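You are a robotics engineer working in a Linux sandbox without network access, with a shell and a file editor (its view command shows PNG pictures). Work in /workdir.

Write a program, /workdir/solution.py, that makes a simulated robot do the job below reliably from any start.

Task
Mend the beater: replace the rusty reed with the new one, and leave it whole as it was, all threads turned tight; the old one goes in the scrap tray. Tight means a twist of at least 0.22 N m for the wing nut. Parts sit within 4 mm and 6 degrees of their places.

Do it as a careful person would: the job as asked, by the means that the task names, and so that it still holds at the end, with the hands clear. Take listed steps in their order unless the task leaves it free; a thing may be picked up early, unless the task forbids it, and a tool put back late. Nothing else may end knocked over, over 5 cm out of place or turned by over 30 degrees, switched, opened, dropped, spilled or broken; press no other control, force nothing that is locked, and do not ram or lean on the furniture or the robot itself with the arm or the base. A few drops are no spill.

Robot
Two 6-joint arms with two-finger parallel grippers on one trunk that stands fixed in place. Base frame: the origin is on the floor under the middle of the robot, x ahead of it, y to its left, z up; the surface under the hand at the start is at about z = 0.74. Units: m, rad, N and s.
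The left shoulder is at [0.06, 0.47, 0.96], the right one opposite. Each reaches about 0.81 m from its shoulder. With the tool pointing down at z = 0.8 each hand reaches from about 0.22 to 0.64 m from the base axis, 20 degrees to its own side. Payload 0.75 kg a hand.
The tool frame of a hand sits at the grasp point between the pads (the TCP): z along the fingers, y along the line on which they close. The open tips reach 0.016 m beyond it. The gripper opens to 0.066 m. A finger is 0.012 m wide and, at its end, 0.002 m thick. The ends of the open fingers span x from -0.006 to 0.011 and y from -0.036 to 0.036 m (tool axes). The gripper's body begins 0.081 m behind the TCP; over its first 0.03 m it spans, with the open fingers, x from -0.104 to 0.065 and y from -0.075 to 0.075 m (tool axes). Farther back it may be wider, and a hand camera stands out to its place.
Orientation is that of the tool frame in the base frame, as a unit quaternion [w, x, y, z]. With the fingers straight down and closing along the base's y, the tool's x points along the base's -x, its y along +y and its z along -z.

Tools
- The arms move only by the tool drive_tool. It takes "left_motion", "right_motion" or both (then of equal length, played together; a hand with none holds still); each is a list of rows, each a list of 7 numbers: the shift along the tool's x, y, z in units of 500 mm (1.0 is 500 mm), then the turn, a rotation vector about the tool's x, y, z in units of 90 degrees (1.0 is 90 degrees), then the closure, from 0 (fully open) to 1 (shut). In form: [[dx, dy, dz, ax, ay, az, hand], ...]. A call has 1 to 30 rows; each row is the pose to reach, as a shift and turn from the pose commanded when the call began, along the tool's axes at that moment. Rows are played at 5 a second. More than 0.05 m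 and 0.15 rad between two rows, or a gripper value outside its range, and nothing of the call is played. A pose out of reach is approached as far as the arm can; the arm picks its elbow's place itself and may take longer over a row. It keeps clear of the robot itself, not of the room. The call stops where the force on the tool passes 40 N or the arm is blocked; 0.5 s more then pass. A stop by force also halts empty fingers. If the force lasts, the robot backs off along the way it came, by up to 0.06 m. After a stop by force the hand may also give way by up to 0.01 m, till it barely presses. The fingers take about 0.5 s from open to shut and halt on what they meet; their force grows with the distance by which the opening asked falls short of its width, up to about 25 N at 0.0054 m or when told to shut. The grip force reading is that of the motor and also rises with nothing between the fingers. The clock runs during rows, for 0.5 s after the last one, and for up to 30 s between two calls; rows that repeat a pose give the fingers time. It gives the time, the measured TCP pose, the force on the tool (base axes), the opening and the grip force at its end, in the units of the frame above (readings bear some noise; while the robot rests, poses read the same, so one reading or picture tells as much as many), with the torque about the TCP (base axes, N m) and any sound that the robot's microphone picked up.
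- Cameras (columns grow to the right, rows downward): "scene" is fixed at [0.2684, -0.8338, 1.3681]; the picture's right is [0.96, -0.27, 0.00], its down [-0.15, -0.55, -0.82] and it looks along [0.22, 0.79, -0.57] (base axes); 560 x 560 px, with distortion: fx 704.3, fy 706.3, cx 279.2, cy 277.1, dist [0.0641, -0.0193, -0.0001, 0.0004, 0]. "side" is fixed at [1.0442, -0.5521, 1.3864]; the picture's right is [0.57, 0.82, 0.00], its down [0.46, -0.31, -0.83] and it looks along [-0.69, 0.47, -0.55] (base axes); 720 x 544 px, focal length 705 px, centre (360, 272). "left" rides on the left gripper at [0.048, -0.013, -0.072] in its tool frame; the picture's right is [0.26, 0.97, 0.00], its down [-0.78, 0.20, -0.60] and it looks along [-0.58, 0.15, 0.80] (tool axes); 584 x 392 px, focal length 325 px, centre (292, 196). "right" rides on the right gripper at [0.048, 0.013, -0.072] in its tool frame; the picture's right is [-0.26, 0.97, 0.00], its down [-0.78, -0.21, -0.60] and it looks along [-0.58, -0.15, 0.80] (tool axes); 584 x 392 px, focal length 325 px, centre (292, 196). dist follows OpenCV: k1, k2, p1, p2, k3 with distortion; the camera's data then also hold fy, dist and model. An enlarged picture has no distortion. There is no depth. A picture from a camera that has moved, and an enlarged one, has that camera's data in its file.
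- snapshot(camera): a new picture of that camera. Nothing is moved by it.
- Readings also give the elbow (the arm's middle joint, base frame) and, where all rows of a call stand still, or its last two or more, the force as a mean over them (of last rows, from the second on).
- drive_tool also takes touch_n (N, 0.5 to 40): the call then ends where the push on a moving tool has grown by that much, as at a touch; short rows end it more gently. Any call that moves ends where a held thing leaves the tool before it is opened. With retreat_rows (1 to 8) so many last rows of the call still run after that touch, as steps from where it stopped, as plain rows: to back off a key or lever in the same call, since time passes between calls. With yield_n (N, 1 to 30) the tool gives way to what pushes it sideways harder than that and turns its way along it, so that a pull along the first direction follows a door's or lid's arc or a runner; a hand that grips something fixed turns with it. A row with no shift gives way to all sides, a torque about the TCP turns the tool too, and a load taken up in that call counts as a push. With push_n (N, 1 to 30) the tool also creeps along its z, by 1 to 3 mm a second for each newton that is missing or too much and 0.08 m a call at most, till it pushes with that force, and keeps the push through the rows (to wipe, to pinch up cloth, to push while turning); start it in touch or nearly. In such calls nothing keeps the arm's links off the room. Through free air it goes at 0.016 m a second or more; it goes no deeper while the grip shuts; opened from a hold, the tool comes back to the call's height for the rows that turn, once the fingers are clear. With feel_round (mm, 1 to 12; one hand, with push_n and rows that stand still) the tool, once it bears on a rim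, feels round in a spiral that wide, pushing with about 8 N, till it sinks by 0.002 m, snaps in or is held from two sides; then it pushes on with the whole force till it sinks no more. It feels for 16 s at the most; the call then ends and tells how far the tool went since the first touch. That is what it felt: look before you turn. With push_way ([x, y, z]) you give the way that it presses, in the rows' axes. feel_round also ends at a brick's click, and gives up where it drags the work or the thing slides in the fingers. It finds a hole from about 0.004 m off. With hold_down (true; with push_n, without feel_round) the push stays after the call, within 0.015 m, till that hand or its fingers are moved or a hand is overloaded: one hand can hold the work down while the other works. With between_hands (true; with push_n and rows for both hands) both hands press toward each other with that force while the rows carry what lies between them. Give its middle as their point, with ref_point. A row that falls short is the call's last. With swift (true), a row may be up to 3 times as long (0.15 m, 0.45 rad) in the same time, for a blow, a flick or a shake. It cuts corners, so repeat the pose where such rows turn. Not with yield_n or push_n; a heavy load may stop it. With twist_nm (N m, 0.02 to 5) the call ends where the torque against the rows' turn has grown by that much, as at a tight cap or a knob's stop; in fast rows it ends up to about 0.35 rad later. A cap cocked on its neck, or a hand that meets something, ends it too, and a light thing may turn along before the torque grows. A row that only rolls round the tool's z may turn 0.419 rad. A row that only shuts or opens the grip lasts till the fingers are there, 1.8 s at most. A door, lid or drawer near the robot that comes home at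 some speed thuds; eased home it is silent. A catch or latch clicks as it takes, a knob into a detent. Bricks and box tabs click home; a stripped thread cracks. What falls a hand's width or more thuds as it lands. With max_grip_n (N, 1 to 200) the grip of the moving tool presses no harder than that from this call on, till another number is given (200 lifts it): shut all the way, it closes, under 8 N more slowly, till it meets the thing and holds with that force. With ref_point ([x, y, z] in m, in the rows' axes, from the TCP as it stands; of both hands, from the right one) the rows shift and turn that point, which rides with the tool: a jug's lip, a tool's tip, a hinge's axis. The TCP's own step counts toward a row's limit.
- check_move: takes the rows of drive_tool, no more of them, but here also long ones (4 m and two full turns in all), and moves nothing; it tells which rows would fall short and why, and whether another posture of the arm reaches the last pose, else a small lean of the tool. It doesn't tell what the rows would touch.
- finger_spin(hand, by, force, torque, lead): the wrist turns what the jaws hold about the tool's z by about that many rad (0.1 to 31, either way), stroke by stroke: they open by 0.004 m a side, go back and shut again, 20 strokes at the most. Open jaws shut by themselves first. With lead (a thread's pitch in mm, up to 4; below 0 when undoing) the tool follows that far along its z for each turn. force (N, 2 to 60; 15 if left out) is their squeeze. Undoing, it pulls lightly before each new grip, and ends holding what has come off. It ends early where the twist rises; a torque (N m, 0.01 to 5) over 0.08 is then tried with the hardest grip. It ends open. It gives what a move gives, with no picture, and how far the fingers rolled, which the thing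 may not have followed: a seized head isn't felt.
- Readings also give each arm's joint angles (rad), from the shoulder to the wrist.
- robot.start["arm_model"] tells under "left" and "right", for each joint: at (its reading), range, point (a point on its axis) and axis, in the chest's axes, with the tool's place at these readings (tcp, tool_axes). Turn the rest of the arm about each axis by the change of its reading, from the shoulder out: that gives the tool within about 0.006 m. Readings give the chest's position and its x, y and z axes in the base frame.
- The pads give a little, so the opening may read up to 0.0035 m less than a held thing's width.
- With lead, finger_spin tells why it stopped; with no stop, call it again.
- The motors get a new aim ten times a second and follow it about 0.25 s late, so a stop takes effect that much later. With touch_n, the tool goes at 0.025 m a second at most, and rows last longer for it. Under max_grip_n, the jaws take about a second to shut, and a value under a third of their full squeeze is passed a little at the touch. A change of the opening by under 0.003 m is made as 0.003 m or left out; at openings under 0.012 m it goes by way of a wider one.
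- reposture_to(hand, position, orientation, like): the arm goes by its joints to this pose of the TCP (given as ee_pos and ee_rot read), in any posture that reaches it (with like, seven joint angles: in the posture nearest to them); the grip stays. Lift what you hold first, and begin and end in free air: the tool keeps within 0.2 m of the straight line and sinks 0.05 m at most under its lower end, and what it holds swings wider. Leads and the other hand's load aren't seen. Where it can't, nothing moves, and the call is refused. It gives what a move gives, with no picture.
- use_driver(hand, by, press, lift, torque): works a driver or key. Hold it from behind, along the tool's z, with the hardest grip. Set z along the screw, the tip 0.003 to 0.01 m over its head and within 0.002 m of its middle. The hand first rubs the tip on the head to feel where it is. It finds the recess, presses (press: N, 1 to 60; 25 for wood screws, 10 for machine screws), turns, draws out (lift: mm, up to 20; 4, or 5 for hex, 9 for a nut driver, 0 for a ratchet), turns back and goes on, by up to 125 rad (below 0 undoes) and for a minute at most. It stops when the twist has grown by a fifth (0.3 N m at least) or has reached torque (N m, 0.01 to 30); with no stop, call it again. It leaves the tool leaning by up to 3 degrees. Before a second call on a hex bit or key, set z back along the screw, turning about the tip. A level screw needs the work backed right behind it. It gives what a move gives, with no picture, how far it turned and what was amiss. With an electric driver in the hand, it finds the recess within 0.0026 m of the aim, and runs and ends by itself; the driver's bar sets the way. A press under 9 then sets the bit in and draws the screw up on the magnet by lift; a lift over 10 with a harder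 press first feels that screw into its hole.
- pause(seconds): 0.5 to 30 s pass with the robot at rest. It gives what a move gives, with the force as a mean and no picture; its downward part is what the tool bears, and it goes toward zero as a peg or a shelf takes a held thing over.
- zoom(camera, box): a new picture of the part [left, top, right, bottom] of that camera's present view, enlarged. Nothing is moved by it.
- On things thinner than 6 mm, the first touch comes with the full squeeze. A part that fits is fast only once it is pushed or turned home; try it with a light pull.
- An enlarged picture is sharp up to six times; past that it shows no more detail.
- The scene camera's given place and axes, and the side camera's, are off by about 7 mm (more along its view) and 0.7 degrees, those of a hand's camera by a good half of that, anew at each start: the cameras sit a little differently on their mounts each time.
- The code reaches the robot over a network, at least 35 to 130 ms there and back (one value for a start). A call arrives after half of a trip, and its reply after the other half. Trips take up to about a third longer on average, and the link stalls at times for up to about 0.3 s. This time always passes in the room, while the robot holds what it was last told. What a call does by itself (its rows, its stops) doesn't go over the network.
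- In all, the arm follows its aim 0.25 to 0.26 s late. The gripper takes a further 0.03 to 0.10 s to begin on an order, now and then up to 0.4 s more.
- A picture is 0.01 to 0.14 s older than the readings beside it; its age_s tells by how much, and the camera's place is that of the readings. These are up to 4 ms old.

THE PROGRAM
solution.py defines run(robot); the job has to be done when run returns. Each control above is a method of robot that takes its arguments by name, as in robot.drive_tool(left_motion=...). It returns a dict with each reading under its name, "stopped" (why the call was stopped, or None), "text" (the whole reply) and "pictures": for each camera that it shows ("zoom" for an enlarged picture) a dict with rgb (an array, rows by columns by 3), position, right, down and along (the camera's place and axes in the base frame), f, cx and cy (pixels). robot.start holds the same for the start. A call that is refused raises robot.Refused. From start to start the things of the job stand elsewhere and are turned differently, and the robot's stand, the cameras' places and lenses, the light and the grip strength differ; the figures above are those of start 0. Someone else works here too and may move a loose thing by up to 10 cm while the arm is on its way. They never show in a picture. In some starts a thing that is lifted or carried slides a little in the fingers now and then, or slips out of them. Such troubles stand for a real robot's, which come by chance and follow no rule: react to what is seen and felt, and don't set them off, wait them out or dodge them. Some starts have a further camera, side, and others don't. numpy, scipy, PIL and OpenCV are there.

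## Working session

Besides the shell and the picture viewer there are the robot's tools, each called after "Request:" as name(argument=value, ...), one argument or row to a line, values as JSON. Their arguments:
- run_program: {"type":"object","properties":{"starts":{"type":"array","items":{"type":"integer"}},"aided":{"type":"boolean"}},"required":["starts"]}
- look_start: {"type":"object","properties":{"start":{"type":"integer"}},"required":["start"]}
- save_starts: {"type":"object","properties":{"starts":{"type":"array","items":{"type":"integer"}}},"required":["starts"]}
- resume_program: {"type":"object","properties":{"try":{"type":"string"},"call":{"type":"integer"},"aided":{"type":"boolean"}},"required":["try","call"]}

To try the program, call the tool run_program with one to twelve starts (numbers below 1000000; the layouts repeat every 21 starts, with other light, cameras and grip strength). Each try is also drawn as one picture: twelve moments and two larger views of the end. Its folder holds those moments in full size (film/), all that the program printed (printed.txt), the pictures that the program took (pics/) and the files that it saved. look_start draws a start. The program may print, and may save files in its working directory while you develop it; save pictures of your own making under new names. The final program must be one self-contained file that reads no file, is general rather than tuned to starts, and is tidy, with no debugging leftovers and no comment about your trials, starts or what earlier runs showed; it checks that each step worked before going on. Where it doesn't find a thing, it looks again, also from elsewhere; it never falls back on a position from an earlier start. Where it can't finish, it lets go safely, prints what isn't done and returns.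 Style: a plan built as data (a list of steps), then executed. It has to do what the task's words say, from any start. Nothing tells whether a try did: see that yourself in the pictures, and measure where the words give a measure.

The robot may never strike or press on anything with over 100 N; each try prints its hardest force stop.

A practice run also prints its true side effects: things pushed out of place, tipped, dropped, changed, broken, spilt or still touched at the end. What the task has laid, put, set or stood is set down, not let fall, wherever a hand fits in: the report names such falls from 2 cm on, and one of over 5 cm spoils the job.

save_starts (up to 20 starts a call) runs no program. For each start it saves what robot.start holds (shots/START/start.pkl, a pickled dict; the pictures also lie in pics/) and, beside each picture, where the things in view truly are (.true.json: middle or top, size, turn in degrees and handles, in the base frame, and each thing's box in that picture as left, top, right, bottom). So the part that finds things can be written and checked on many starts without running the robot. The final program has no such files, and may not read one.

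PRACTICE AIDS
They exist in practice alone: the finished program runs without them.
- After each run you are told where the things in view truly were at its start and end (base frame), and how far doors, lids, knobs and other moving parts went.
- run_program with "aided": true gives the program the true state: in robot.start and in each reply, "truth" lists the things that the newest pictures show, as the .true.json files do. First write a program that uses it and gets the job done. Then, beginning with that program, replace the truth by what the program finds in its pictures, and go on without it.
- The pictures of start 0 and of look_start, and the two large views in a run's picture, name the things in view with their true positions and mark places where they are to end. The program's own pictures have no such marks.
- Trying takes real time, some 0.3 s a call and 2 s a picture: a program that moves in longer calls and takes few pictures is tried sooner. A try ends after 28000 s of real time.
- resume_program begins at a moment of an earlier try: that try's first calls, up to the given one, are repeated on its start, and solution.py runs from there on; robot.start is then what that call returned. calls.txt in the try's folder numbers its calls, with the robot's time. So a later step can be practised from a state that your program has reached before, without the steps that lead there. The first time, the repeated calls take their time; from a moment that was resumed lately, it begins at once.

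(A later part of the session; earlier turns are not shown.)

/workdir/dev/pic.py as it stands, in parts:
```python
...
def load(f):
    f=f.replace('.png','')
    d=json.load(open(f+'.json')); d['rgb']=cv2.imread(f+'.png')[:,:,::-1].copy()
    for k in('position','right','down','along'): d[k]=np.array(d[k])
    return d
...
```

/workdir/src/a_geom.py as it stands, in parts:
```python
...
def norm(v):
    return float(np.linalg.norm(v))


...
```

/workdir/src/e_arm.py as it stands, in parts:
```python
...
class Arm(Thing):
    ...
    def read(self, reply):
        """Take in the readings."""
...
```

Request:
run_program(
  starts=[100,101,104,110,113,116,118,124,129,133,135,140],
  aided=true,
)

```text
start 100: the program ran to its end; ended at 1258 s after 507 calls; force stops 0; side effects: none; picture: runs/028_start100/film.png
truly, at the start (base frame, m): new reed middle [0.426, -0.271, 0.795], turned -4.0 degrees; reed cap middle [0.46, -0.055, 0.863], turned -90.0 degrees; wing nut middle [0.46, 0.074, 0.885], turned -90.0 degrees; wing nut middle [0.46, -0.184, 0.885], turned -90.0 degrees; rusty reed middle [0.46, -0.055, 0.815], turned -90.0 degrees; scrap top [0.42, 0.21, 0.744], turned -75.0 degrees; scrap tray middle [0.42, 0.21, 0.752], turned -75.0 degrees; loom beater middle [0.46, -0.055, 0.813], turned -90.0 degrees; reed block middle [0.426, -0.271, 0.754], turned -94.0 degrees; wick pin middle [0.541, 0.391, 0.811], turned -90.0 degrees; star knob middle [0.44, 0.38, 0.75], turned -90.0 degrees; wick pin middle [0.541, 0.439, 0.811], turned -90.0 degrees; beater leaflet middle [0.713, -0.042, 0.873], turned -88.0 degrees
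truly, at the end (base frame, m): new reed middle [0.473, -0.068, 0.815], turned -90.0 degrees; reed cap middle [0.474, -0.068, 0.863], turned -91.0 degrees; wing nut middle [0.475, 0.061, 0.885], turned -117.0 degrees; wing nut middle [0.472, -0.197, 0.885], turned -120.0 degrees; rusty reed middle [0.424, 0.226, 0.75], turned 15.0 degrees; scrap top [0.42, 0.21, 0.744], turned -75.0 degrees; wick pin middle [0.541, 0.391, 0.811], turned -90.0 degrees; wick pin middle [0.541, 0.439, 0.811], turned -90.0 degrees; wick bar middle [0.32, 0.485, 0.746], turned -90.0 degrees; star knob middle [0.44, 0.38, 0.75], turned -90.0 degrees; star knob middle [0.44, 0.45, 0.75], turned -90.0 degrees; reed block middle [0.426, -0.271, 0.754], turned -94.0 degrees; scrap tray middle [0.42, 0.21, 0.752], turned -75.0 degrees; pin block middle [0.54, 0.415, 0.762], turned -90.0 degrees; mould base middle [0.435, 0.625, 0.806], turned -90.0 degrees
Trying to lay the rusty reed in the tray: the scrap tray has been moved.
Trying to lay the rusty reed in the tray: the scrap tray has been moved.
DONE

start 101: the program ran to its end; ended at 1130 s after 498 calls; force stops 0; side effects: none; picture: runs/028_start101/film.png
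truly, at the start (base frame, m): new reed middle [0.405, -0.33, 0.795], turned -13.0 degrees; reed cap middle [0.46, -0.105, 0.863], turned -90.0 degrees; wing nut middle [0.46, 0.024, 0.885], turned -90.0 degrees; wing nut middle [0.46, -0.234, 0.885], turned -90.0 degrees; rusty reed middle [0.46, -0.105, 0.815], turned -90.0 degrees; scrap top [0.498, 0.184, 0.744], turned -90.0 degrees; loom beater middle [0.46, -0.105, 0.813], turned -90.0 degrees; scrap tray middle [0.498, 0.184, 0.752], turned -90.0 degrees; reed block middle [0.405, -0.33, 0.754], turned -103.0 degrees; wick pin middle [0.541, 0.341, 0.811], turned -90.0 degrees; star knob middle [0.44, 0.33, 0.75], turned -90.0 degrees; wick pin middle [0.541, 0.389, 0.811], turned -90.0 degrees; star knob middle [0.44, 0.4, 0.75], turned -90.0 degrees; pin block middle [0.54, 0.365, 0.762], turned -90.0 degrees; beater leaflet middle [0.7, -0.121, 0.873], turned -96.0 degrees
truly, at the end (base frame, m): new reed middle [0.461, -0.106, 0.815], turned -91.0 degrees; reed cap middle [0.461, -0.107, 0.863], turned -91.0 degrees; wing nut middle [0.464, 0.021, 0.885], turned -116.0 degrees; wing nut middle [0.457, -0.237, 0.885], turned -119.0 degrees; rusty reed middle [0.499, 0.171, 0.75], turned 0.0 degrees; scrap top [0.498, 0.184, 0.744], turned -90.0 degrees; wick pin middle [0.541, 0.389, 0.811], turned -90.0 degrees; wick pin middle [0.541, 0.341, 0.811], turned -90.0 degrees; wick bar middle [0.32, 0.435, 0.746], turned -90.0 degrees; reed block middle [0.405, -0.331, 0.754], turned -103.0 degrees; star knob middle [0.44, 0.4, 0.75], turned -90.0 degrees; star knob middle [0.44, 0.33, 0.75], turned -90.0 degrees; pin block middle [0.54, 0.365, 0.762], turned -90.0 degrees; mould base middle [0.435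, 0.575, 0.806], turned -90.0 degrees
DONE

start 104: the program ran to its end; ended at 1303 s after 517 calls; force stops 0; side effects: none; picture: runs/028_start104/film.png
truly, at the start (base frame, m): new reed middle [0.416, -0.264, 0.795], turned 7.0 degrees; reed cap middle [0.46, -0.055, 0.863], turned -90.0 degrees; wing nut middle [0.46, 0.074, 0.885], turned -90.0 degrees; wing nut middle [0.46, -0.184, 0.885], turned -90.0 degrees; rusty reed middle [0.46, -0.055, 0.815], turned -90.0 degrees; scrap top [0.461, 0.206, 0.744], turned -95.0 degrees; loom beater middle [0.46, -0.055, 0.813], turned -90.0 degrees; scrap tray middle [0.461, 0.206, 0.752], turned -95.0 degrees; reed block middle [0.416, -0.264, 0.754], turned -83.0 degrees; wick pin middle [0.541, 0.391, 0.811], turned -90.0 degrees; star knob middle [0.44, 0.38, 0.75], turned -90.0 degrees; beater leaflet middle [0.723, 0.022, 0.873], turned -93.0 degrees; wick pin middle [0.541, 0.439, 0.811], turned -90.0 degrees
truly, at the end (base frame, m): new reed middle [0.459, -0.055, 0.815], turned 89.0 degrees; reed cap middle [0.459, -0.056, 0.863], turned -91.0 degrees; wing nut middle [0.461, 0.072, 0.885], turned -119.0 degrees; wing nut middle [0.458, -0.186, 0.885], turned -119.0 degrees; rusty reed middle [0.467, 0.208, 0.75], turned -7.0 degrees; scrap top [0.461, 0.206, 0.744], turned -95.0 degrees; wick pin middle [0.541, 0.391, 0.811], turned -90.0 degrees; wick pin middle [0.541, 0.439, 0.811], turned -90.0 degrees; wick bar middle [0.32, 0.485, 0.746], turned -90.0 degrees; star knob middle [0.44, 0.38, 0.75], turned -90.0 degrees; star knob middle [0.44, 0.45, 0.75], turned -90.0 degrees; reed block middle [0.416, -0.264, 0.754], turned -83.0 degrees; pin block middle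 [0.54, 0.415, 0.762], turned -90.0 degrees; scrap tray middle [0.461, 0.206, 0.752], turned -95.0 degrees
Trying to put the cap back: the cap has been moved.
DONE

start 110: the program ran to its end; ended at 1380 s after 562 calls; force stops 0; side effects: none; picture: runs/028_start110/film.png
truly, at the start (base frame, m): new reed middle [0.373, -0.184, 0.795], turned -1.0 degrees; reed cap middle [0.46, 0.045, 0.863], turned -90.0 degrees; wing nut middle [0.46, 0.174, 0.885], turned -90.0 degrees; wing nut middle [0.46, -0.084, 0.885], turned -90.0 degrees; rusty reed middle [0.46, 0.045, 0.815], turned -90.0 degrees; scrap top [0.401, 0.304, 0.744], turned -91.0 degrees; reed block middle [0.373, -0.184, 0.754], turned -91.0 degrees; loom beater middle [0.46, 0.045, 0.813], turned -90.0 degrees; scrap tray middle [0.401, 0.304, 0.752], turned -91.0 degrees; beater leaflet middle [0.685, 0.095, 0.873], turned -97.0 degrees; wick pin middle [0.541, 0.491, 0.811], turned -90.0 degrees; star knob middle [0.44, 0.48, 0.75], turned -90.0 degrees
truly, at the end (base frame, m): new reed middle [0.462, 0.052, 0.815], turned -90.0 degrees; reed cap middle [0.462, 0.05, 0.863], turned -90.0 degrees; wing nut middle [0.462, 0.179, 0.885], turned -178.0 degrees; wing nut middle [0.463, -0.079, 0.885], turned -120.0 degrees; rusty reed middle [0.407, 0.318, 0.75], turned -1.0 degrees; scrap top [0.401, 0.304, 0.744], turned -91.0 degrees; wick pin middle [0.541, 0.491, 0.811], turned -90.0 degrees; scrap tray middle [0.401, 0.304, 0.752], turned -91.0 degrees; wick pin middle [0.541, 0.539, 0.811], turned -90.0 degrees; star knob middle [0.44, 0.48, 0.75], turned -90.0 degrees; wick bar middle [0.32, 0.585, 0.746], turned -90.0 degrees; star knob middle [0.44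, 0.55, 0.75], turned -90.0 degrees; reed block middle [0.373, -0.184, 0.754], turned -91.0 degrees; pin block middle [0.54, 0.515, 0.762], turned -90.0 degrees
Trying to screw the right nut on tight: the right nut is not where it was.
DONE

start 113: the program ran to its end; ended at 1423 s after 558 calls; force stops 0; side effects: none; picture: runs/028_start113/film.png
truly, at the start (base frame, m): new reed middle [0.432, -0.177, 0.795], turned -3.0 degrees; reed cap middle [0.46, 0.045, 0.863], turned -90.0 degrees; wing nut middle [0.46, 0.174, 0.885], turned -90.0 degrees; wing nut middle [0.46, -0.084, 0.885], turned -90.0 degrees; rusty reed middle [0.46, 0.045, 0.815], turned -90.0 degrees; scrap top [0.443, 0.319, 0.744], turned -70.0 degrees; loom beater middle [0.46, 0.045, 0.813], turned -90.0 degrees; reed block middle [0.432, -0.177, 0.754], turned -93.0 degrees; scrap tray middle [0.443, 0.319, 0.752], turned -70.0 degrees; wick pin middle [0.541, 0.491, 0.811], turned -90.0 degrees; star knob middle [0.44, 0.48, 0.75], turned -90.0 degrees; wick pin middle [0.541, 0.539, 0.811], turned -90.0 degrees; beater leaflet middle [0.737, 0.051, 0.873], turned -82.0 degrees
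truly, at the end (base frame, m): new reed middle [0.463, 0.047, 0.815], turned -90.0 degrees; reed cap middle [0.463, 0.047, 0.863], turned -90.0 degrees; wing nut middle [0.464, 0.176, 0.885], turned -135.0 degrees; wing nut middle [0.463, -0.082, 0.885], turned -119.0 degrees; rusty reed middle [0.44, 0.332, 0.75], turned 20.0 degrees; scrap top [0.443, 0.319, 0.744], turned -70.0 degrees; wick pin middle [0.541, 0.491, 0.811], turned -90.0 degrees; wick pin middle [0.541, 0.539, 0.811], turned -90.0 degrees; scrap tray middle [0.443, 0.319, 0.752], turned -70.0 degrees; star knob middle [0.44, 0.48, 0.75], turned -90.0 degrees; wick bar middle [0.32, 0.585, 0.746], turned -90.0 degrees; star knob middle [0.44, 0.55, 0.75], turned -90.0 degrees; reed block middle [0.432, -0.177, 0.754], turned -93.0 degrees; pin block middle [0.54, 0.515, 0.762], turned -90.0 degrees
Trying to set the new reed in the frame: the new reed has caught on the frame.
DONE

start 116: the program ran to its end; ended at 1370 s after 404 calls; force stops 0; side effects: rd cap on the floor; rd beater was pushed out of place; picture: runs/028_start116/film.png
truly, at the start (base frame, m): new reed middle [0.44, -0.293, 0.795], turned -3.0 degrees; reed cap middle [0.46, -0.055, 0.863], turned -90.0 degrees; wing nut middle [0.46, 0.074, 0.885], turned -90.0 degrees; wing nut middle [0.46, -0.184, 0.885], turned -90.0 degrees; rusty reed middle [0.46, -0.055, 0.815], turned -90.0 degrees; scrap top [0.406, 0.228, 0.744], turned -104.0 degrees; loom beater middle [0.46, -0.055, 0.813], turned -90.0 degrees; reed block middle [0.44, -0.293, 0.754], turned -93.0 degrees; scrap tray middle [0.406, 0.228, 0.752], turned -104.0 degrees
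truly, at the end (base frame, m): new reed middle [0.44, -0.293, 0.795], turned -3.0 degrees; reed cap middle [0.265, 0.188, 0.012], turned -66.0 degrees; wing nut middle [0.27, 0.161, 0.75], turned -1.0 degrees; wing nut middle [0.453, -0.155, 0.75], turned 90.0 degrees; rusty reed middle [0.36, -0.03, 0.815], turned -89.0 degrees; scrap top [0.406, 0.228, 0.744], turned -104.0 degrees; loom beater middle [0.36, -0.028, 0.813], turned -89.0 degrees; wick pin middle [0.541, 0.391, 0.811], turned -90.0 degrees; wick bar middle [0.32, 0.485, 0.746], turned -90.0 degrees; star knob middle [0.44, 0.38, 0.75], turned -90.0 degrees; star knob middle [0.44, 0.45, 0.75], turned -90.0 degrees; scrap tray middle [0.406, 0.228, 0.752], turned -104.0 degrees; pin block middle [0.54, 0.415, 0.762], turned -90.0 degrees; reed block middle [0.44, -0.293, 0.754], turned -93.0 degrees; mould base middle [0.435, 0.625, 0.806], turned -90.0 degrees
Trying to take off the cap: the right arm was stopped: stopped in row 5 (right hand): the held thing left the tool; the commanded pose is now the measured one.
Trying to take off the cap: the cap is not to be found.
Trying to take off the cap: the cap is not to be found.
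Trying to take off the cap: the cap is not to be found.
Trying to take off the cap: the cap is not to be found.
FAILED 6

start 118: the program ran to its end; ended at 1455 s after 574 calls; force stops 0; side effects: none; picture: runs/028_start118/film.png
truly, at the start (base frame, m): new reed middle [0.466, -0.317, 0.795], turned -11.0 degrees; reed cap middle [0.46, -0.105, 0.863], turned -90.0 degrees; wing nut middle [0.46, 0.024, 0.885], turned -90.0 degrees; wing nut middle [0.46, -0.234, 0.885], turned -90.0 degrees; rusty reed middle [0.46, -0.105, 0.815], turned -90.0 degrees; scrap top [0.471, 0.173, 0.744], turned -66.0 degrees; reed block middle [0.466, -0.317, 0.754], turned -101.0 degrees; loom beater middle [0.46, -0.105, 0.813], turned -90.0 degrees; scrap tray middle [0.471, 0.173, 0.752], turned -66.0 degrees; wick pin middle [0.541, 0.341, 0.811], turned -90.0 degrees; star knob middle [0.44, 0.33, 0.75], turned -90.0 degrees; beater leaflet middle [0.71, -0.169, 0.873], turned -93.0 degrees; wick pin middle [0.541, 0.389, 0.811], turned -90.0 degrees; star knob middle [0.44, 0.4, 0.75], turned -90.0 degrees; pin block middle [0.54, 0.365, 0.762], turned -90.0 degrees
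truly, at the end (base frame, m): new reed middle [0.459, -0.1, 0.815], turned -90.0 degrees; reed cap middle [0.459, -0.099, 0.863], turned -89.0 degrees; wing nut middle [0.458, 0.029, 0.885], turned -115.0 degrees; wing nut middle [0.46, -0.229, 0.885], turned -72.0 degrees; rusty reed middle [0.476, 0.163, 0.75], turned -157.0 degrees; scrap top [0.471, 0.173, 0.744], turned -66.0 degrees; wick bar middle [0.32, 0.435, 0.746], turned -90.0 degrees; wick pin middle [0.541, 0.389, 0.811], turned -90.0 degrees; wick pin middle [0.541, 0.341, 0.811], turned -90.0 degrees; star knob middle [0.44, 0.4, 0.75], turned -90.0 degrees; star knob middle [0.44, 0.33, 0.75], turned -90.0 degrees; reed block middle [0.465, -0.317, 0.754], turned -101.0 degrees; pin block middle [0.54, 0.365, 0.762], turned -90.0 degrees; mould base middle [0.435, 0.575, 0.806], turned -90.0 degrees
Trying to set the new reed in the frame: the beater does not show.
DONE

start 124: the program ran to its end; ended at 1251 s after 509 calls; force stops 0; side effects: none; picture: runs/028_start124/film.png
truly, at the start (base frame, m): new reed middle [0.408, -0.256, 0.795], turned 4.0 degrees; reed cap middle [0.46, -0.055, 0.863], turned -90.0 degrees; wing nut middle [0.46, 0.074, 0.885], turned -90.0 degrees; wing nut middle [0.46, -0.184, 0.885], turned -90.0 degrees; rusty reed middle [0.46, -0.055, 0.815], turned -90.0 degrees; scrap top [0.432, 0.236, 0.744], turned -92.0 degrees; scrap tray middle [0.432, 0.236, 0.752], turned -92.0 degrees; loom beater middle [0.46, -0.055, 0.813], turned -90.0 degrees; wick pin middle [0.541, 0.391, 0.811], turned -90.0 degrees; star knob middle [0.44, 0.38, 0.75], turned -90.0 degrees; reed block middle [0.408, -0.256, 0.754], turned -86.0 degrees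; wick pin middle [0.541, 0.439, 0.811], turned -90.0 degrees; star knob middle [0.44, 0.45, 0.75], turned -90.0 degrees; pin block middle [0.54, 0.415, 0.762], turned -90.0 degrees
truly, at the end (base frame, m): new reed middle [0.464, -0.056, 0.815], turned 90.0 degrees; reed cap middle [0.464, -0.057, 0.863], turned -90.0 degrees; wing nut middle [0.465, 0.071, 0.885], turned -169.0 degrees; wing nut middle [0.464, -0.187, 0.885], turned 116.0 degrees; rusty reed middle [0.436, 0.248, 0.75], turned -2.0 degrees; scrap top [0.432, 0.236, 0.744], turned -92.0 degrees; wick pin middle [0.541, 0.391, 0.811], turned -90.0 degrees; wick pin middle [0.541, 0.439, 0.811], turned -90.0 degrees; wick bar middle [0.32, 0.485, 0.746], turned -90.0 degrees; star knob middle [0.44, 0.38, 0.75], turned -90.0 degrees; star knob middle [0.44, 0.45, 0.75], turned -90.0 degrees; reed block middle [0.408, -0.256, 0.754], turned -86.0 degrees; scrap tray middle [0.432, 0.236, 0.752], turned -92.0 degrees; pin block middle [0.54, 0.415, 0.762], turned -90.0 degrees
DONE

start 129: the program ran to its end; ended at 1388 s after 567 calls; force stops 0; side effects: none; picture: runs/028_start129/film.png
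truly, at the start (base frame, m): new reed middle [0.408, -0.177, 0.795], turned -18.0 degrees; reed cap middle [0.46, 0.045, 0.863], turned -90.0 degrees; wing nut middle [0.46, 0.174, 0.885], turned -90.0 degrees; wing nut middle [0.46, -0.084, 0.885], turned -90.0 degrees; rusty reed middle [0.46, 0.045, 0.815], turned -90.0 degrees; scrap top [0.472, 0.305, 0.744], turned -81.0 degrees; reed block middle [0.408, -0.177, 0.754], turned -108.0 degrees; loom beater middle [0.46, 0.045, 0.813], turned -90.0 degrees; scrap tray middle [0.472, 0.305, 0.752], turned -81.0 degrees
truly, at the end (base frame, m): new reed middle [0.46, 0.047, 0.815], turned -89.0 degrees; reed cap middle [0.461, 0.045, 0.863], turned -89.0 degrees; wing nut middle [0.458, 0.175, 0.885], turned -120.0 degrees; wing nut middle [0.462, -0.083, 0.885], turned -118.0 degrees; rusty reed middle [0.475, 0.292, 0.75], turned -170.0 degrees; scrap top [0.472, 0.305, 0.744], turned -81.0 degrees; wick pin middle [0.541, 0.491, 0.811], turned -90.0 degrees; wick pin middle [0.541, 0.539, 0.811], turned -90.0 degrees; star knob middle [0.44, 0.48, 0.75], turned -90.0 degrees; scrap tray middle [0.472, 0.305, 0.752], turned -81.0 degrees; wick bar middle [0.32, 0.585, 0.746], turned -90.0 degrees; star knob middle [0.44, 0.55, 0.75], turned -90.0 degrees; reed block middle [0.408, -0.177, 0.754], turned -108.0 degrees; pin block middle [0.54, 0.515, 0.762], turned -90.0 degrees
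Trying to set the new reed in the frame: the new reed has caught on the frame.
Trying to set the new reed in the frame: the new reed has caught on the frame.
Trying to set the new reed in the frame: the new reed has caught on the frame.
DONE

start 133: the program ran to its end; ended at 1226 s after 500 calls; force stops 0; side effects: none; picture: runs/028_start133/film.png
truly, at the start (base frame, m): new reed middle [0.406, -0.181, 0.795], turned 19.0 degrees; reed cap middle [0.41, 0.045, 0.863], turned -90.0 degrees; wing nut middle [0.41, 0.174, 0.885], turned -90.0 degrees; wing nut middle [0.41, -0.084, 0.885], turned -90.0 degrees; rusty reed middle [0.41, 0.045, 0.815], turned -90.0 degrees; scrap top [0.419, 0.336, 0.744], turned -70.0 degrees; reed block middle [0.406, -0.181, 0.754], turned -71.0 degrees; scrap tray middle [0.419, 0.336, 0.752], turned -70.0 degrees; loom beater middle [0.41, 0.045, 0.813], turned -90.0 degrees; wick pin middle [0.491, 0.491, 0.811], turned -90.0 degrees; star knob middle [0.39, 0.48, 0.75], turned -90.0 degrees; wick pin middle [0.491, 0.539, 0.811], turned -90.0 degrees; beater leaflet middle [0.699, 0.104, 0.873], turned -93.0 degrees; pin block middle [0.49, 0.515, 0.762], turned -90.0 degrees; star knob middle [0.39, 0.55, 0.75], turned -90.0 degrees
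truly, at the end (base frame, m): new reed middle [0.409, 0.049, 0.815], turned 93.0 degrees; reed cap middle [0.409, 0.047, 0.863], turned -88.0 degrees; wing nut middle [0.404, 0.176, 0.885], turned -147.0 degrees; wing nut middle [0.415, -0.082, 0.885], turned -175.0 degrees; rusty reed middle [0.42, 0.351, 0.75], turned 20.0 degrees; scrap top [0.419, 0.336, 0.744], turned -70.0 degrees; wick pin middle [0.491, 0.491, 0.811], turned -90.0 degrees; wick pin middle [0.491, 0.539, 0.811], turned -90.0 degrees; star knob middle [0.39, 0.48, 0.75], turned -90.0 degrees; scrap tray middle [0.419, 0.336, 0.752], turned -70.0 degrees; star knob middle [0.39, 0.55, 0.75], turned -90.0 degrees; wick bar middle [0.27, 0.585, 0.746], turned -90.0 degrees; pin block middle [0.49, 0.515, 0.762], turned -90.0 degrees; reed block middle [0.406, -0.182, 0.754], turned -71.0 degrees
DONE

start 135: the program ran to its end; ended at 1485 s after 549 calls; force stops 0; side effects: none; picture: runs/028_start135/film.png
truly, at the start (base frame, m): new reed middle [0.402, -0.4, 0.795], turned 2.0 degrees; reed cap middle [0.46, -0.155, 0.863], turned -90.0 degrees; wing nut middle [0.46, -0.026, 0.885], turned -90.0 degrees; wing nut middle [0.46, -0.284, 0.885], turned -90.0 degrees; rusty reed middle [0.46, -0.155, 0.815], turned -90.0 degrees; scrap top [0.415, 0.11, 0.744], turned -102.0 degrees; reed block middle [0.402, -0.4, 0.754], turned -88.0 degrees; scrap tray middle [0.415, 0.11, 0.752], turned -102.0 degrees; loom beater middle [0.46, -0.155, 0.813], turned -90.0 degrees; star knob middle [0.44, 0.28, 0.75], turned -90.0 degrees; wick pin middle [0.541, 0.291, 0.811], turned -90.0 degrees
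truly, at the end (base frame, m): new reed middle [0.463, -0.164, 0.815], turned -91.0 degrees; reed cap middle [0.463, -0.163, 0.863], turned -91.0 degrees; wing nut middle [0.464, -0.034, 0.885], turned -116.0 degrees; wing nut middle [0.462, -0.292, 0.885], turned -52.0 degrees; rusty reed middle [0.415, 0.124, 0.75], turned -12.0 degrees; scrap top [0.415, 0.11, 0.744], turned -102.0 degrees; wick bar middle [0.32, 0.385, 0.746], turned -90.0 degrees; wick pin middle [0.541, 0.339, 0.811], turned -90.0 degrees; wick pin middle [0.541, 0.291, 0.811], turned -90.0 degrees; reed block middle [0.402, -0.4, 0.754], turned -88.0 degrees; star knob middle [0.44, 0.35, 0.75], turned -90.0 degrees; star knob middle [0.44, 0.28, 0.75], turned -90.0 degrees; mould base middle [0.435, 0.525, 0.806], turned -90.0 degrees; pin block middle [0.54, 0.315, 0.762], turned -90.0 degrees; loom beater middle [0.463, -0.163, 0.813], turned -91.0 degrees
Trying to lay the rusty reed in the tray: the scrap tray has been moved.
Trying to lay the rusty reed in the tray: the scrap tray has been moved.
Trying to screw the right nut on tight: the right nut is not where it was.
Trying to screw the right nut on tight: the right nut is not where it was.
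Trying to screw the right nut on tight: the right nut is not where it was.
DONE

start 140: the program ran to its end; ended at 1483 s after 546 calls; force stops 0; side effects: none; picture: runs/028_start140/film.png
truly, at the start (base frame, m): new reed middle [0.459, -0.36, 0.795], turned -2.0 degrees; reed cap middle [0.56, -0.155, 0.863], turned -90.0 degrees; wing nut middle [0.56, -0.026, 0.885], turned -90.0 degrees; wing nut middle [0.56, -0.284, 0.885], turned -90.0 degrees; rusty reed middle [0.56, -0.155, 0.815], turned -90.0 degrees; scrap top [0.516, 0.128, 0.744], turned -71.0 degrees; scrap tray middle [0.516, 0.128, 0.752], turned -71.0 degrees; reed block middle [0.459, -0.36, 0.754], turned -92.0 degrees; loom beater middle [0.56, -0.155, 0.813], turned -90.0 degrees
truly, at the end (base frame, m): new reed middle [0.559, -0.149, 0.815], turned -90.0 degrees; reed cap middle [0.559, -0.149, 0.863], turned -90.0 degrees; wing nut middle [0.559, -0.02, 0.885], turned -118.0 degrees; wing nut middle [0.559, -0.278, 0.885], turned -120.0 degrees; rusty reed middle [0.525, 0.116, 0.75], turned 19.0 degrees; scrap top [0.516, 0.128, 0.744], turned -71.0 degrees; wick bar middle [0.42, 0.385, 0.746], turned -90.0 degrees; reed block middle [0.459, -0.361, 0.754], turned -92.0 degrees; star knob middle [0.54, 0.35, 0.75], turned -90.0 degrees; wick pin middle [0.641, 0.339, 0.811], turned -90.0 degrees; star knob middle [0.54, 0.28, 0.75], turned -90.0 degrees; wick pin middle [0.641, 0.291, 0.811], turned -90.0 degrees; mould base middle [0.535, 0.525, 0.806], turned -90.0 degrees
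Trying to set the new reed in the frame: the new reed does not show.
DONE
```

```bash
cd /workdir; for s in 100 104 110 113 116 118 129 135 140; do echo "== $s"; grep -n "TROUBLE\|STOP " runs/028_start$s/trace.txt | cut -c1-210; done; cat dev/lg.py
```

```text
== 100
50:218 TROUBLE ('the scrap tray has been moved',) <module>>run>carry_out>scrap_reed>confirm
51:225 TROUBLE ('the scrap tray has been moved',) <module>>run>carry_out>scrap_reed>confirm
105:391 STOP drive_tool stopped in row 24 (right hand): the torque grew by the amount asked; the commanded pose is 
136:479 STOP drive_tool stopped in row 10 (left hand): the torque grew by the amount asked; the commanded pose is  
== 104
81:287 TROUBLE ('the cap has been moved',) fit_cap>take>lift_out>reach_for>confirm
119:406 STOP drive_tool stopped in row 24 (right hand): the torque grew by the amount asked; the commanded pose is 
150:490 STOP drive_tool stopped in row 10 (left hand): the torque grew by the amount asked; the commanded pose is  
== 110
118:414 STOP drive_tool stopped in row 24 (right hand): the torque grew by the amount asked; the commanded pose is 
130:425 STOP drive_tool stopped in row 3 (right hand): the held thing left the tool; the commanded pose is now the 
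133:429 TROUBLE ('the right nut is not where it was',) carry_out><lambda>>screw_on>confirm>miss
134:442 STOP drive_tool stopped in row 5 (right hand): the torque grew by the amount asked; the commanded pose is  
164:533 STOP drive_tool stopped in row 19 (left hand): the torque grew by the amount asked; the commanded pose is  
== 113
72:276 TROUBLE ('the new reed has caught on the frame',) fit_reed>fit>enter>g>align
131:444 STOP drive_tool stopped in row 25 (right hand): the torque grew by the amount asked; the commanded pose is 
164:531 STOP drive_tool stopped in row 13 (left hand): the torque grew by the amount asked; the commanded pose is  
== 116
46:194 STOP drive_tool stopped in row 5 (right hand): the held thing left the tool; the commanded pose is now the thud, thud, thud
47:194 TROUBLE ('the right arm was stopped: stopped in row 5 (right hand): the held thing left the tool; the commanded pose is now the measured one',) carry_out>remove_cap>lay>travel>check
48:277 TROUBLE ('the cap is not to be found',) carry_out>_recover>recover>seek>find
49:311 TROUBLE ('the cap is not to be found',) carry_out>_recover>recover>seek>find
50:357 TROUBLE ('the cap is not to be found',) carry_out>_recover>recover>seek>find
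51:404 TROUBLE ('the cap is not to be found',) carry_out>_recover>recover>seek>find
== 118
74:284 TROUBLE ('the beater does not show',) carry_out>fit_reed>fit>enter>watch
124:449 STOP drive_tool stopped in row 15 (right hand): the torque grew by the amount asked; the commanded pose is 
158:546 STOP drive_tool stopped in row 9 (left hand): the torque grew by the amount asked; the commanded pose is n 
== 129
62:235 TROUBLE ('the new reed has caught on the frame',) fit_reed>fit>enter>g>align
76:262 TROUBLE ('the new reed has caught on the frame',) fit_reed>fit>enter>g>align
92:301 TROUBLE ('the new reed has caught on the frame',) fit_reed>fit>enter>g>align
145:448 STOP drive_tool stopped in row 24 (right hand): the torque grew by the amount asked; the commanded pose is 
178:536 STOP drive_tool stopped in row 12 (left hand): the torque grew by the amount asked; the commanded pose is  
== 135
49:205 TROUBLE ('the scrap tray has been moved',) <module>>run>carry_out>scrap_reed>confirm
50:209 TROUBLE ('the scrap tray has been moved',) <module>>run>carry_out>scrap_reed>confirm
85:312 TROUBLE ('the right nut is not where it was',) take>lift_out>reach_for>confirm>miss
86:331 TROUBLE ('the right nut is not where it was',) take>lift_out>reach_for>confirm>miss
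87:350 TROUBLE ('the right nut is not where it was',) take>lift_out>reach_for>confirm>miss
111:435 STOP drive_tool stopped in row 10 (right hand): the torque grew by the amount asked; the commanded pose is 
123:446 STOP drive_tool stopped in row 3 (right hand): the held thing left the tool; the commanded pose is now the 
150:523 STOP drive_tool stopped in row 7 (left hand): the torque grew by the amount asked; the commanded pose is n 
== 140
64:246 TROUBLE ('the new reed does not show',) fit>enter>g>align>watch
137:434 STOP drive_tool stopped in row 22 (right hand): the torque grew by the amount asked; the commanded pose is 
169:518 STOP drive_tool stopped in row 7 (left hand): the torque grew by the amount asked; the commanded pose is n 
import pickle,sys,numpy as np
np.set_printoptions(precision=1,suppress=True,linewidth=220)
L=pickle.load(open(sys.argv[1]+'/log.pkl','rb')); a=int(sys.argv[2]); z=int(sys.argv[3]) if len(sys.argv)>3 else 9999; names=sys.argv[4:]
for n,name,k,r in L:
    if not a<=n<=z: continue
    if name in('snapshot','zoom'): print(n,name,k['camera']); continue
    s='left' if 'left_motion' in k or k.get('hand')=='left' else 'right'; rows=k.get(s+'_motion',[[0]*7])
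    tr=[f"{np.array(t['centre'])*1e3}{t['yaw']:.0f}/{t['tilt']}" for t in r.get('truth',[]) if t['name'] in names]
    print(n,s[0],f"t{r['clock']:.0f}",len(rows),np.array(rows[-1])*[500,500,500,90,90,90,1],'p',np.array(r[s+'_ee_pos'])*1e3,'F',np.array(r[s+'_force']),'T',r[s+'_torque'],'w',r[s+'_width'],r[s+'_gripper_force'],*tr,'STOP' if r['stopped'] else '', r.get('sound','') or '')
```

View /workdir/runs/028_start116/film.png

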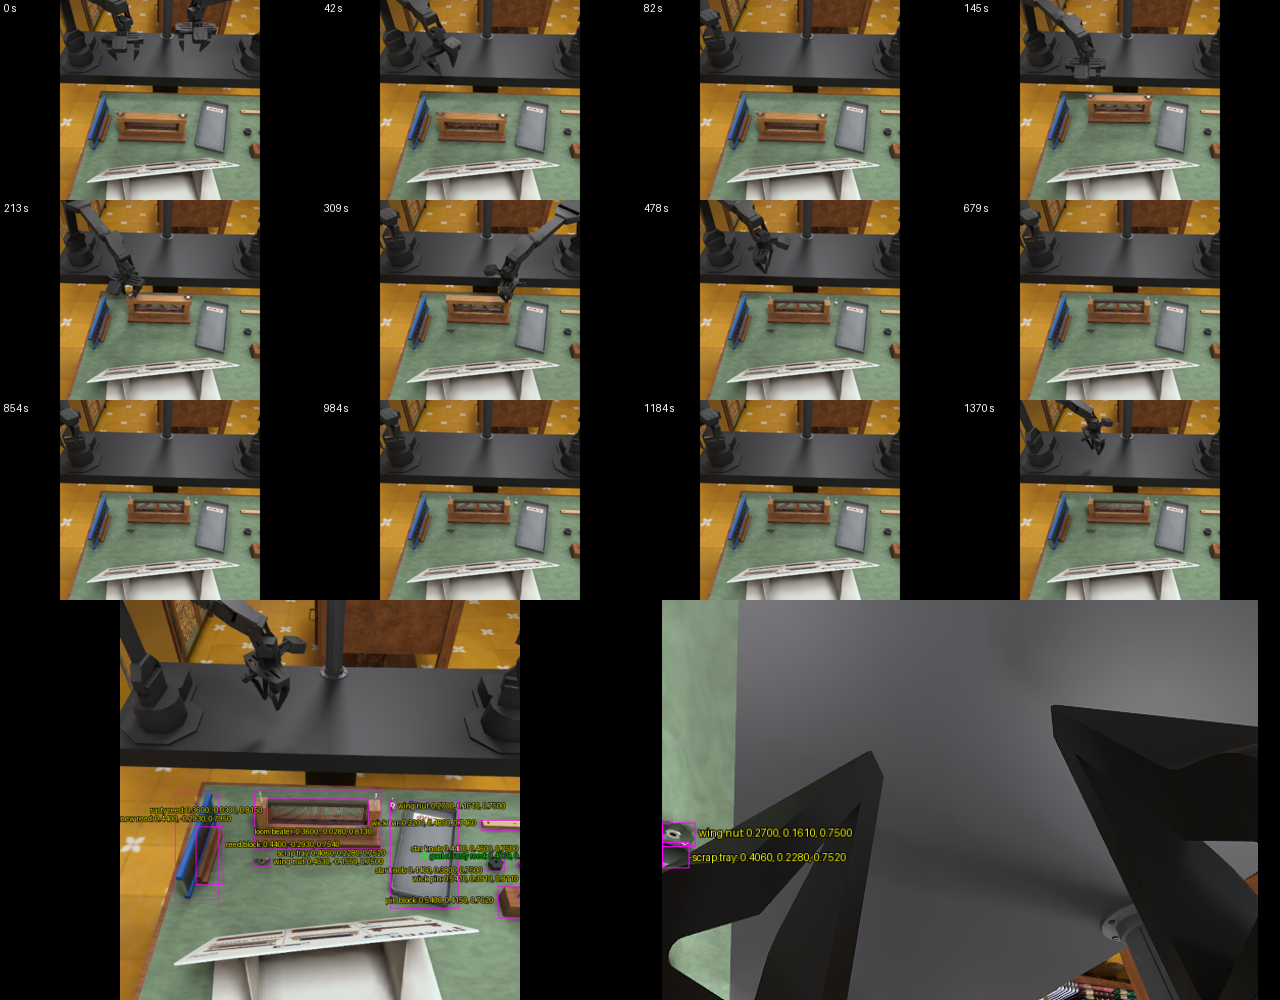

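```bash
cd /workdir; export OMP_NUM_THREADS=1 OPENBLAS_NUM_THREADS=1; python dev/lg.py runs/028_start116 183 196 'reed cap' | cut -c1-250; python dev/slips.py runs/028_* | cut -c1-330; cat dev/slips.py; for s in runs/028_*; do echo $s $(grep "^\[" $s/trace.txt | awk '{print $NF}' | tr '\n' ' '); done
```

```text
183 l t446 26 [-223.2   15.3 -283.     8.    -8.8  134.5    0.2] p [ 294.5  385.8 1100.3] F [ 0.3 -0.4 -5.5] T [-0.1, -0.2, 0.0] w 0.0528 0.1 [360. -28. 863.]-89/0  
184 r t449 13 [-270.4  189.8  213.1   -3.9    9.4  -40.2    0.2] p [357.9 -26.6 945. ] F [ -7.7 -10.   -1. ] T [-0.17, 0.14, -0.03] w 0.0532 0.1 [360. -28. 863.]-89/0  
185 snapshot right
186 r t451 5 [ 2.3 -2.8 55.1 -0.7  0.   1.5  0.2] p [361.  -25.  895.6] F [0.3 1.2 3.2] T [-0.14, 0.13, 0.02] w 0.0563 0.1 [360. -28. 863.]-89/0  
187 snapshot right
188 r t453 6 [ 0.1  1.4 26.2  0.1 -0.1 -0.7  0.2] p [361.4 -26.  867. ] F [2.5 2.5 2.2] T [-0.23, 0.07, -0.01] w 0.0563 0.2 [360. -28. 863.]-89/0  
189 snapshot right
190 r t454 2 [-2.9  0.6 -6.4  0.1 -0.2  0.6  0.2] p [360.1 -25.6 870.5] F [-5.8 -9.8 -0.3] T [0.1, -0.15, 0.04] w 0.0563 0.0 [360. -28. 863.]-89/0  
191 r t456 4 [0.  0.  0.  0.  0.  0.  0.7] p [360.1 -25.4 870.7] F [ -6.8 -10.3  -0.5] T [0.17, -0.16, 0.01] w 0.0337 24.7 [360. -28. 863.]-89/0  
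192 r t459 11 [ -1.8   2.4 -64.3   0.7  -1.3  -0.4   0.7] p [358.6 -24.9 915.6] F [ 2.   2.9 -5.6] T [0.09, -0.21, -0.03] w 0.0337 24.7 [359. -28. 907.]-90/1  
193 snapshot right
194 r t462 14 [ 17.   98.6 148.7  -0.2   1.7   1.2   0.7] p [258.1 -25.1 931.7] F [-1.8 -3.  -1.3] T [0.21, -0.07, -0.04] w 0.0222 0.0 [169. 149.  70.]-68/150 STOP 
195 l t464 3 [0.  0.  0.  0.  0.  0.  0.2] p [ 294.5  386.2 1103.3] F [-1.1  0.5 -1.7] T [0.0, -0.18, 0.02] w 0.0559 0.1 [265. 188.  12.]-66/0  
196 r t465 3 [0.  0.  0.  0.  0.  0.  0.3] p [258.2 -25.  931.9] F [-1.8 -6.1 -1.1] T [0.18, -0.05, -0.04] w 0.0473 0.1 [265. 188.  12.]-66/0  
028_start100 grip30 291r ed cap z758-801 d[ 5.  0. 16.] w34>33 tilt0
028_start101 grip34 223r w reed z857-942 d[ 6. -6.  1.] w7>7 tilt1
028_start104 grip30 
028_start110 grip34 232r w reed z860-946 d[-8. 11. -2.] w7>7 tilt0
028_start113 grip34 112r ng nut z927-934 d[ 9. -2.  0.] w39>39 tilt2; 210l y reed z943-849 d[-4. -1. -5.] w6>6 tilt19; 227r w reed z856-941 d[ 0.  4. -5.] w7>6 tilt2; 280r w reed z851-937 d[-0.  2. -5.] w6>6 tilt1
028_start116 grip26 194r ed cap z916-932 d[-155.   75.  859.] w34>22 tilt150
028_start118 grip34 115r ng nut z927-876 d[6. 4. 1.] w39>39 tilt2; 236r w reed z859-946 d[-7.  2.  0.] w7>7 tilt0
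028_start124 grip34 109r ng nut z930-808 d[ 6. 15.  0.] w39>39 tilt1; 218l y reed z939-858 d[16.  1.  6.] w8>8 tilt19; 235r w reed z857-943 d[-8. -4.  2.] w7>7 tilt1; 321r ng nut z791-929 d[ -8. -15.  -0.] w38>38 tilt1; 415l ng nut z785-925 d[-17.  10.   1.] w37>37 tilt4
028_start129 grip34 197l y reed z941-869 d[7. 1. 0.] w7>7 tilt20
028_start133 grip34 96r ng nut z929-934 d[-10.  -2.  -1.] w38>38 tilt3; 161l ng nut z930-791 d[ 9.  3. -0.] w39>39 tilt3; 220r w reed z859-947 d[6. 1. 2.] w7>7 tilt1
028_start135 grip32 
028_start140 grip34 202l y reed z937-855 d[-7.  0.  4.] w7>7 tilt8
# in-hand jumps and things that moved by themselves
import pickle,sys,numpy as np
from scipy.spatial.transform import Rotation as Ro
np.set_printoptions(precision=0,suppress=True,linewidth=220)
N=('wing nut','new reed','rusty reed','reed cap')
for d in sys.argv[1:]:
    L=pickle.load(open(d+'/log.pkl','rb')); out=[]; last={}; g=0
    for n,name,k,r in L:
        if name!='drive_tool': continue
        s='left' if 'left_motion' in k else 'right'; rows=np.array(k[s+'_motion']); g=max(g,r[s+'_gripper_force'])
        held=r[s+'_gripper_force']>5 and 'twist_nm' not in k
        p=np.array(r[s+'_ee_pos']); w,x,y,z=r[s+'_ee_rot']; R=Ro.from_quat([x,y,z,w]).as_matrix()
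        c=[t for t in r.get('truth',[]) if t['name'] in N and (s not in last or t['name']==last[s][0])]
        if not c or not(held or (r['stopped'] and s in last)) or abs(rows[-1,6]-.5303)<.001: last.pop(s,None); continue
        t=min(c,key=lambda t:np.linalg.norm(np.array(t['centre'])-p)); o=R.T@(np.array(t['centre'])-p)*1e3
        if s in last and (abs(o[2]-last[s][1][2])>3.5 or abs(r[s+'_width']-last[s][2])>.0009 or abs(o[0]-last[s][1][0])>6):
            out.append(f"{n}{s[0]} {t['name'][-6:]} z{last[s][3]*1e3:.0f}-{p[2]*1e3:.0f} d{o-last[s][1]} w{last[s][2]*1e3:.0f}>{r[s+'_width']*1e3:.0f} tilt{t['tilt']}")
        last[s]=(t['name'],o,r[s+'_width'],p[2])
    print(d[5:],f'grip{g:.0f}','; '.join(out[:7]))
runs/028_start100 0 69 86 109 149 299 478 512 596 681 748 984 1221 1254
runs/028_start101 0 60 75 88 142 285 428 465 513 606 676 880 1091 1124
runs/028_start104 0 106 121 160 195 336 492 528 578 726 806 1037 1266 1299
runs/028_start110 0 75 96 113 162 309 461 496 539 741 815 1109 1339 1373
runs/028_start113 0 72 89 134 181 346 510 545 587 853 923 1149 1385 1416
runs/028_start116 0 65 82 97 140 284 438
runs/028_start118 0 95 109 148 184 340 506 544 604 884 950 1174 1412 1450
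runs/028_start124 0 75 117 136 185 336 492 530 580 680 755 988 1212 1246
runs/028_start129 0 78 95 116 167 328 449 487 534 822 882 1126 1352 1384
runs/028_start133 0 73 118 137 137 309 468 504 548 648 727 966 1219 1219
runs/028_start135 0 82 101 116 168 324 486 518 580 684 756 1220 1447 1480
runs/028_start140 0 97 115 155 194 339 504 537 590 836 942 1181 1438 1478
```

```bash
cd /workdir; export OMP_NUM_THREADS=1 OPENBLAS_NUM_THREADS=1; python - <<'EOF'
import glob,re,pickle,numpy as np
for d in sorted(glob.glob('runs/028_*')):
    t=open(d+'/trace.txt').read()
    L={n:(name,k,r) for n,name,k,r in pickle.load(open(d+'/log.pkl','rb'))}
    for seg in re.split(r'\n(?=\[)',t):
        if seg.startswith(('[10]','[11]')):
            st=re.findall(r'(\d+) stroke z([\d.]+) j(\S+) T(\S+) w(\S+) ?(STOP)?',seg)
            out=[]
            for n,z,j,T,w,s in st[-12:]:
                r=L[int(n)][2]; side='right' if seg.startswith('[10]') else 'left'
                nut=[x for x in r['truth'] if x['name']=='wing nut']; p=np.array(r[side+'_ee_pos'])
                x=min(nut,key=lambda x:np.linalg.norm(x['centre']-p)) if nut else None
                out.append(f"{T}@{x['yaw']:.0f}{'S' if s else ''}" if x else T)
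            print(d[-3:],seg[:4],len(st),'z',st[-1][1],'w',st[-2][4],' '.join(out))
EOF
```

```text
100 [10] 18 z 134.75 w 0.0389 0.09@-157 0.09@23 0.09@-156 0.09@24 0.08@-156 0.09@25 -0.15@-114S 0.16@-114 0.25@-117 0.34@-120 0.40@-123 0.10@-123
100 [11] 19 z 134.82 w 0.0389 0.04@-70 0.02@111 0.03@-68 0.08@113 0.05@-66 -0.16@-107S 0.18@-108 0.24@-111 0.26@-114 0.35@-117 0.37@-119 0.08@-120
101 [10] 18 z 134.85 w 0.0389 0.01@-153 0.04@27 0.04@-152 0.08@28 0.03@-151 0.08@30 -0.17@-92S 0.20@-93 0.27@-96 0.33@-99 0.37@-102 0.03@-102
101 [11] 18 z 134.87 w 0.0389 0.07@111 0.09@-68 0.11@112 -0.00@-67 0.02@113 0.09@-66 -0.21@-89S 0.17@-90 0.31@-92 0.34@-96 0.37@-99 0.05@-99
104 [10] 18 z 134.76 w 0.039 0.02@-153 0.06@27 0.06@-153 0.04@28 0.12@-152 0.03@28 -0.21@-108S 0.13@-109 0.26@-111 0.34@-115 0.42@-118 0.04@-118
104 [11] 19 z 134.82 w 0.039 -0.00@-67 0.02@114 0.06@-66 0.06@115 0.03@-65 -0.09@-104S 0.23@-105 0.21@-108 0.28@-111 0.33@-113 0.40@-116 0.10@-117
110 [10] 30 z 134.70 w 0.0388 0.24@-122 0.19@-122 0.06@-123 0.04@-123 -0.04@-122 -0.02@-116S -0.04@-116 -0.28@-119S 0.17@-119 0.40@-121 0.39@-124 0.06@-124
110 [11] 19 z 134.76 w 0.0389 0.09@-68 0.09@113 0.07@-67 0.05@114 0.02@-65 -0.17@-167S 0.20@-168 0.26@-171 0.30@-174 0.33@-177 0.37@-179 0.11@-179
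113 [10] 20 z 134.73 w 0.0389 -0.01@-148 0.05@32 0.03@-147 0.05@33 -0.09@-108S 0.17@-109 0.23@-112 0.29@-115 0.30@-118 0.36@-121 0.44@-123 0.09@-123
113 [11] 20 z 134.70 w 0.0388 0.06@117 0.03@-63 0.08@118 0.05@-61 -0.14@-121S 0.15@-122 0.24@-125 0.28@-129 0.33@-132 0.32@-135 0.44@-138 0.10@-138
118 [10] 19 z 134.87 w 0.039 0.10@27 0.06@-152 0.09@29 0.06@-150 0.07@30 -0.23@-42S 0.20@-43 0.22@-46 0.30@-49 0.32@-52 0.37@-53 -0.01@-54
118 [11] 17 z 134.89 w 0.039 0.09@-65 0.04@116 0.02@-63 0.03@117 0.10@-62 0.08@119 0.10@-60 -0.23@-91S 0.28@-91 0.30@-94 0.39@-96 0.09@-96
124 [10] 19 z 134.70 w 0.039 0.04@29 0.07@-151 0.01@30 0.05@-150 0.06@30 0.05@-150 -0.21@123S 0.28@123 0.26@120 0.33@117 0.40@115 0.08@115
124 [11] 18 z 134.70 w 0.0387 0.08@111 0.03@-68 0.02@113 0.06@-67 0.06@114 0.04@-65 -0.16@-158S 0.21@-158 0.27@-161 0.36@-164 0.45@-167 0.07@-167
129 [10] 20 z 134.70 w 0.0389 0.00@-150 0.06@30 0.09@-149 0.10@31 -0.20@-109S 0.20@-109 0.24@-112 0.26@-116 0.31@-119 0.36@-121 0.40@-123 0.08@-123
129 [11] 19 z 134.94 w 0.0388 0.06@-59 0.09@122 0.13@-57 0.09@123 0.11@-56 -0.21@-114S 0.22@-114 0.29@-118 0.32@-121 0.33@-123 0.43@-124 0.19@-124
133 [10] 19 z 134.70 w 0.0388 0.01@26 0.06@-153 0.04@27 0.03@-152 0.03@28 0.05@-151 -0.22@-169S 0.25@-169 0.30@-172 0.35@-175 0.41@-178 0.10@-178
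133 [11] 24 z 134.77 w 0.0294 -0.20@-145S 0.23@-146 0.27@-149 0.25@-151 0.34@-153 0.25@-154 0.34@-155 0.25@-155 -0.01@-155 0.07@-155 0.01@-148S -0.03@-147
135 [10] 25 z 134.85 w 0.0312 0.14@-28 0.23@-31 0.27@-34 0.28@-36 0.30@-38 0.33@-40 0.35@-40 0.13@-41 0.12@-41 -0.00@-40 -0.05@-33S -0.09@-33
135 [11] 18 z 134.93 w 0.039 0.00@113 0.01@-67 0.05@113 0.07@-66 0.09@114 0.07@-65 -0.17@-88S 0.21@-89 0.27@-91 0.34@-95 0.37@-97 0.01@-97
140 [10] 19 z 135.16 w 0.039 0.11@18 -0.02@-161 0.04@19 0.04@-160 0.05@20 -0.24@-103S 0.18@-103 0.27@-106 0.38@-109 0.34@-112 0.40@-114 0.06@-114
140 [11] 20 z 135.04 w 0.039 0.07@103 0.03@-76 0.02@104 0.07@-75 -0.22@-96S 0.18@-98 0.17@-101 0.31@-104 0.30@-107 0.34@-110 0.37@-113 0.08@-113
```

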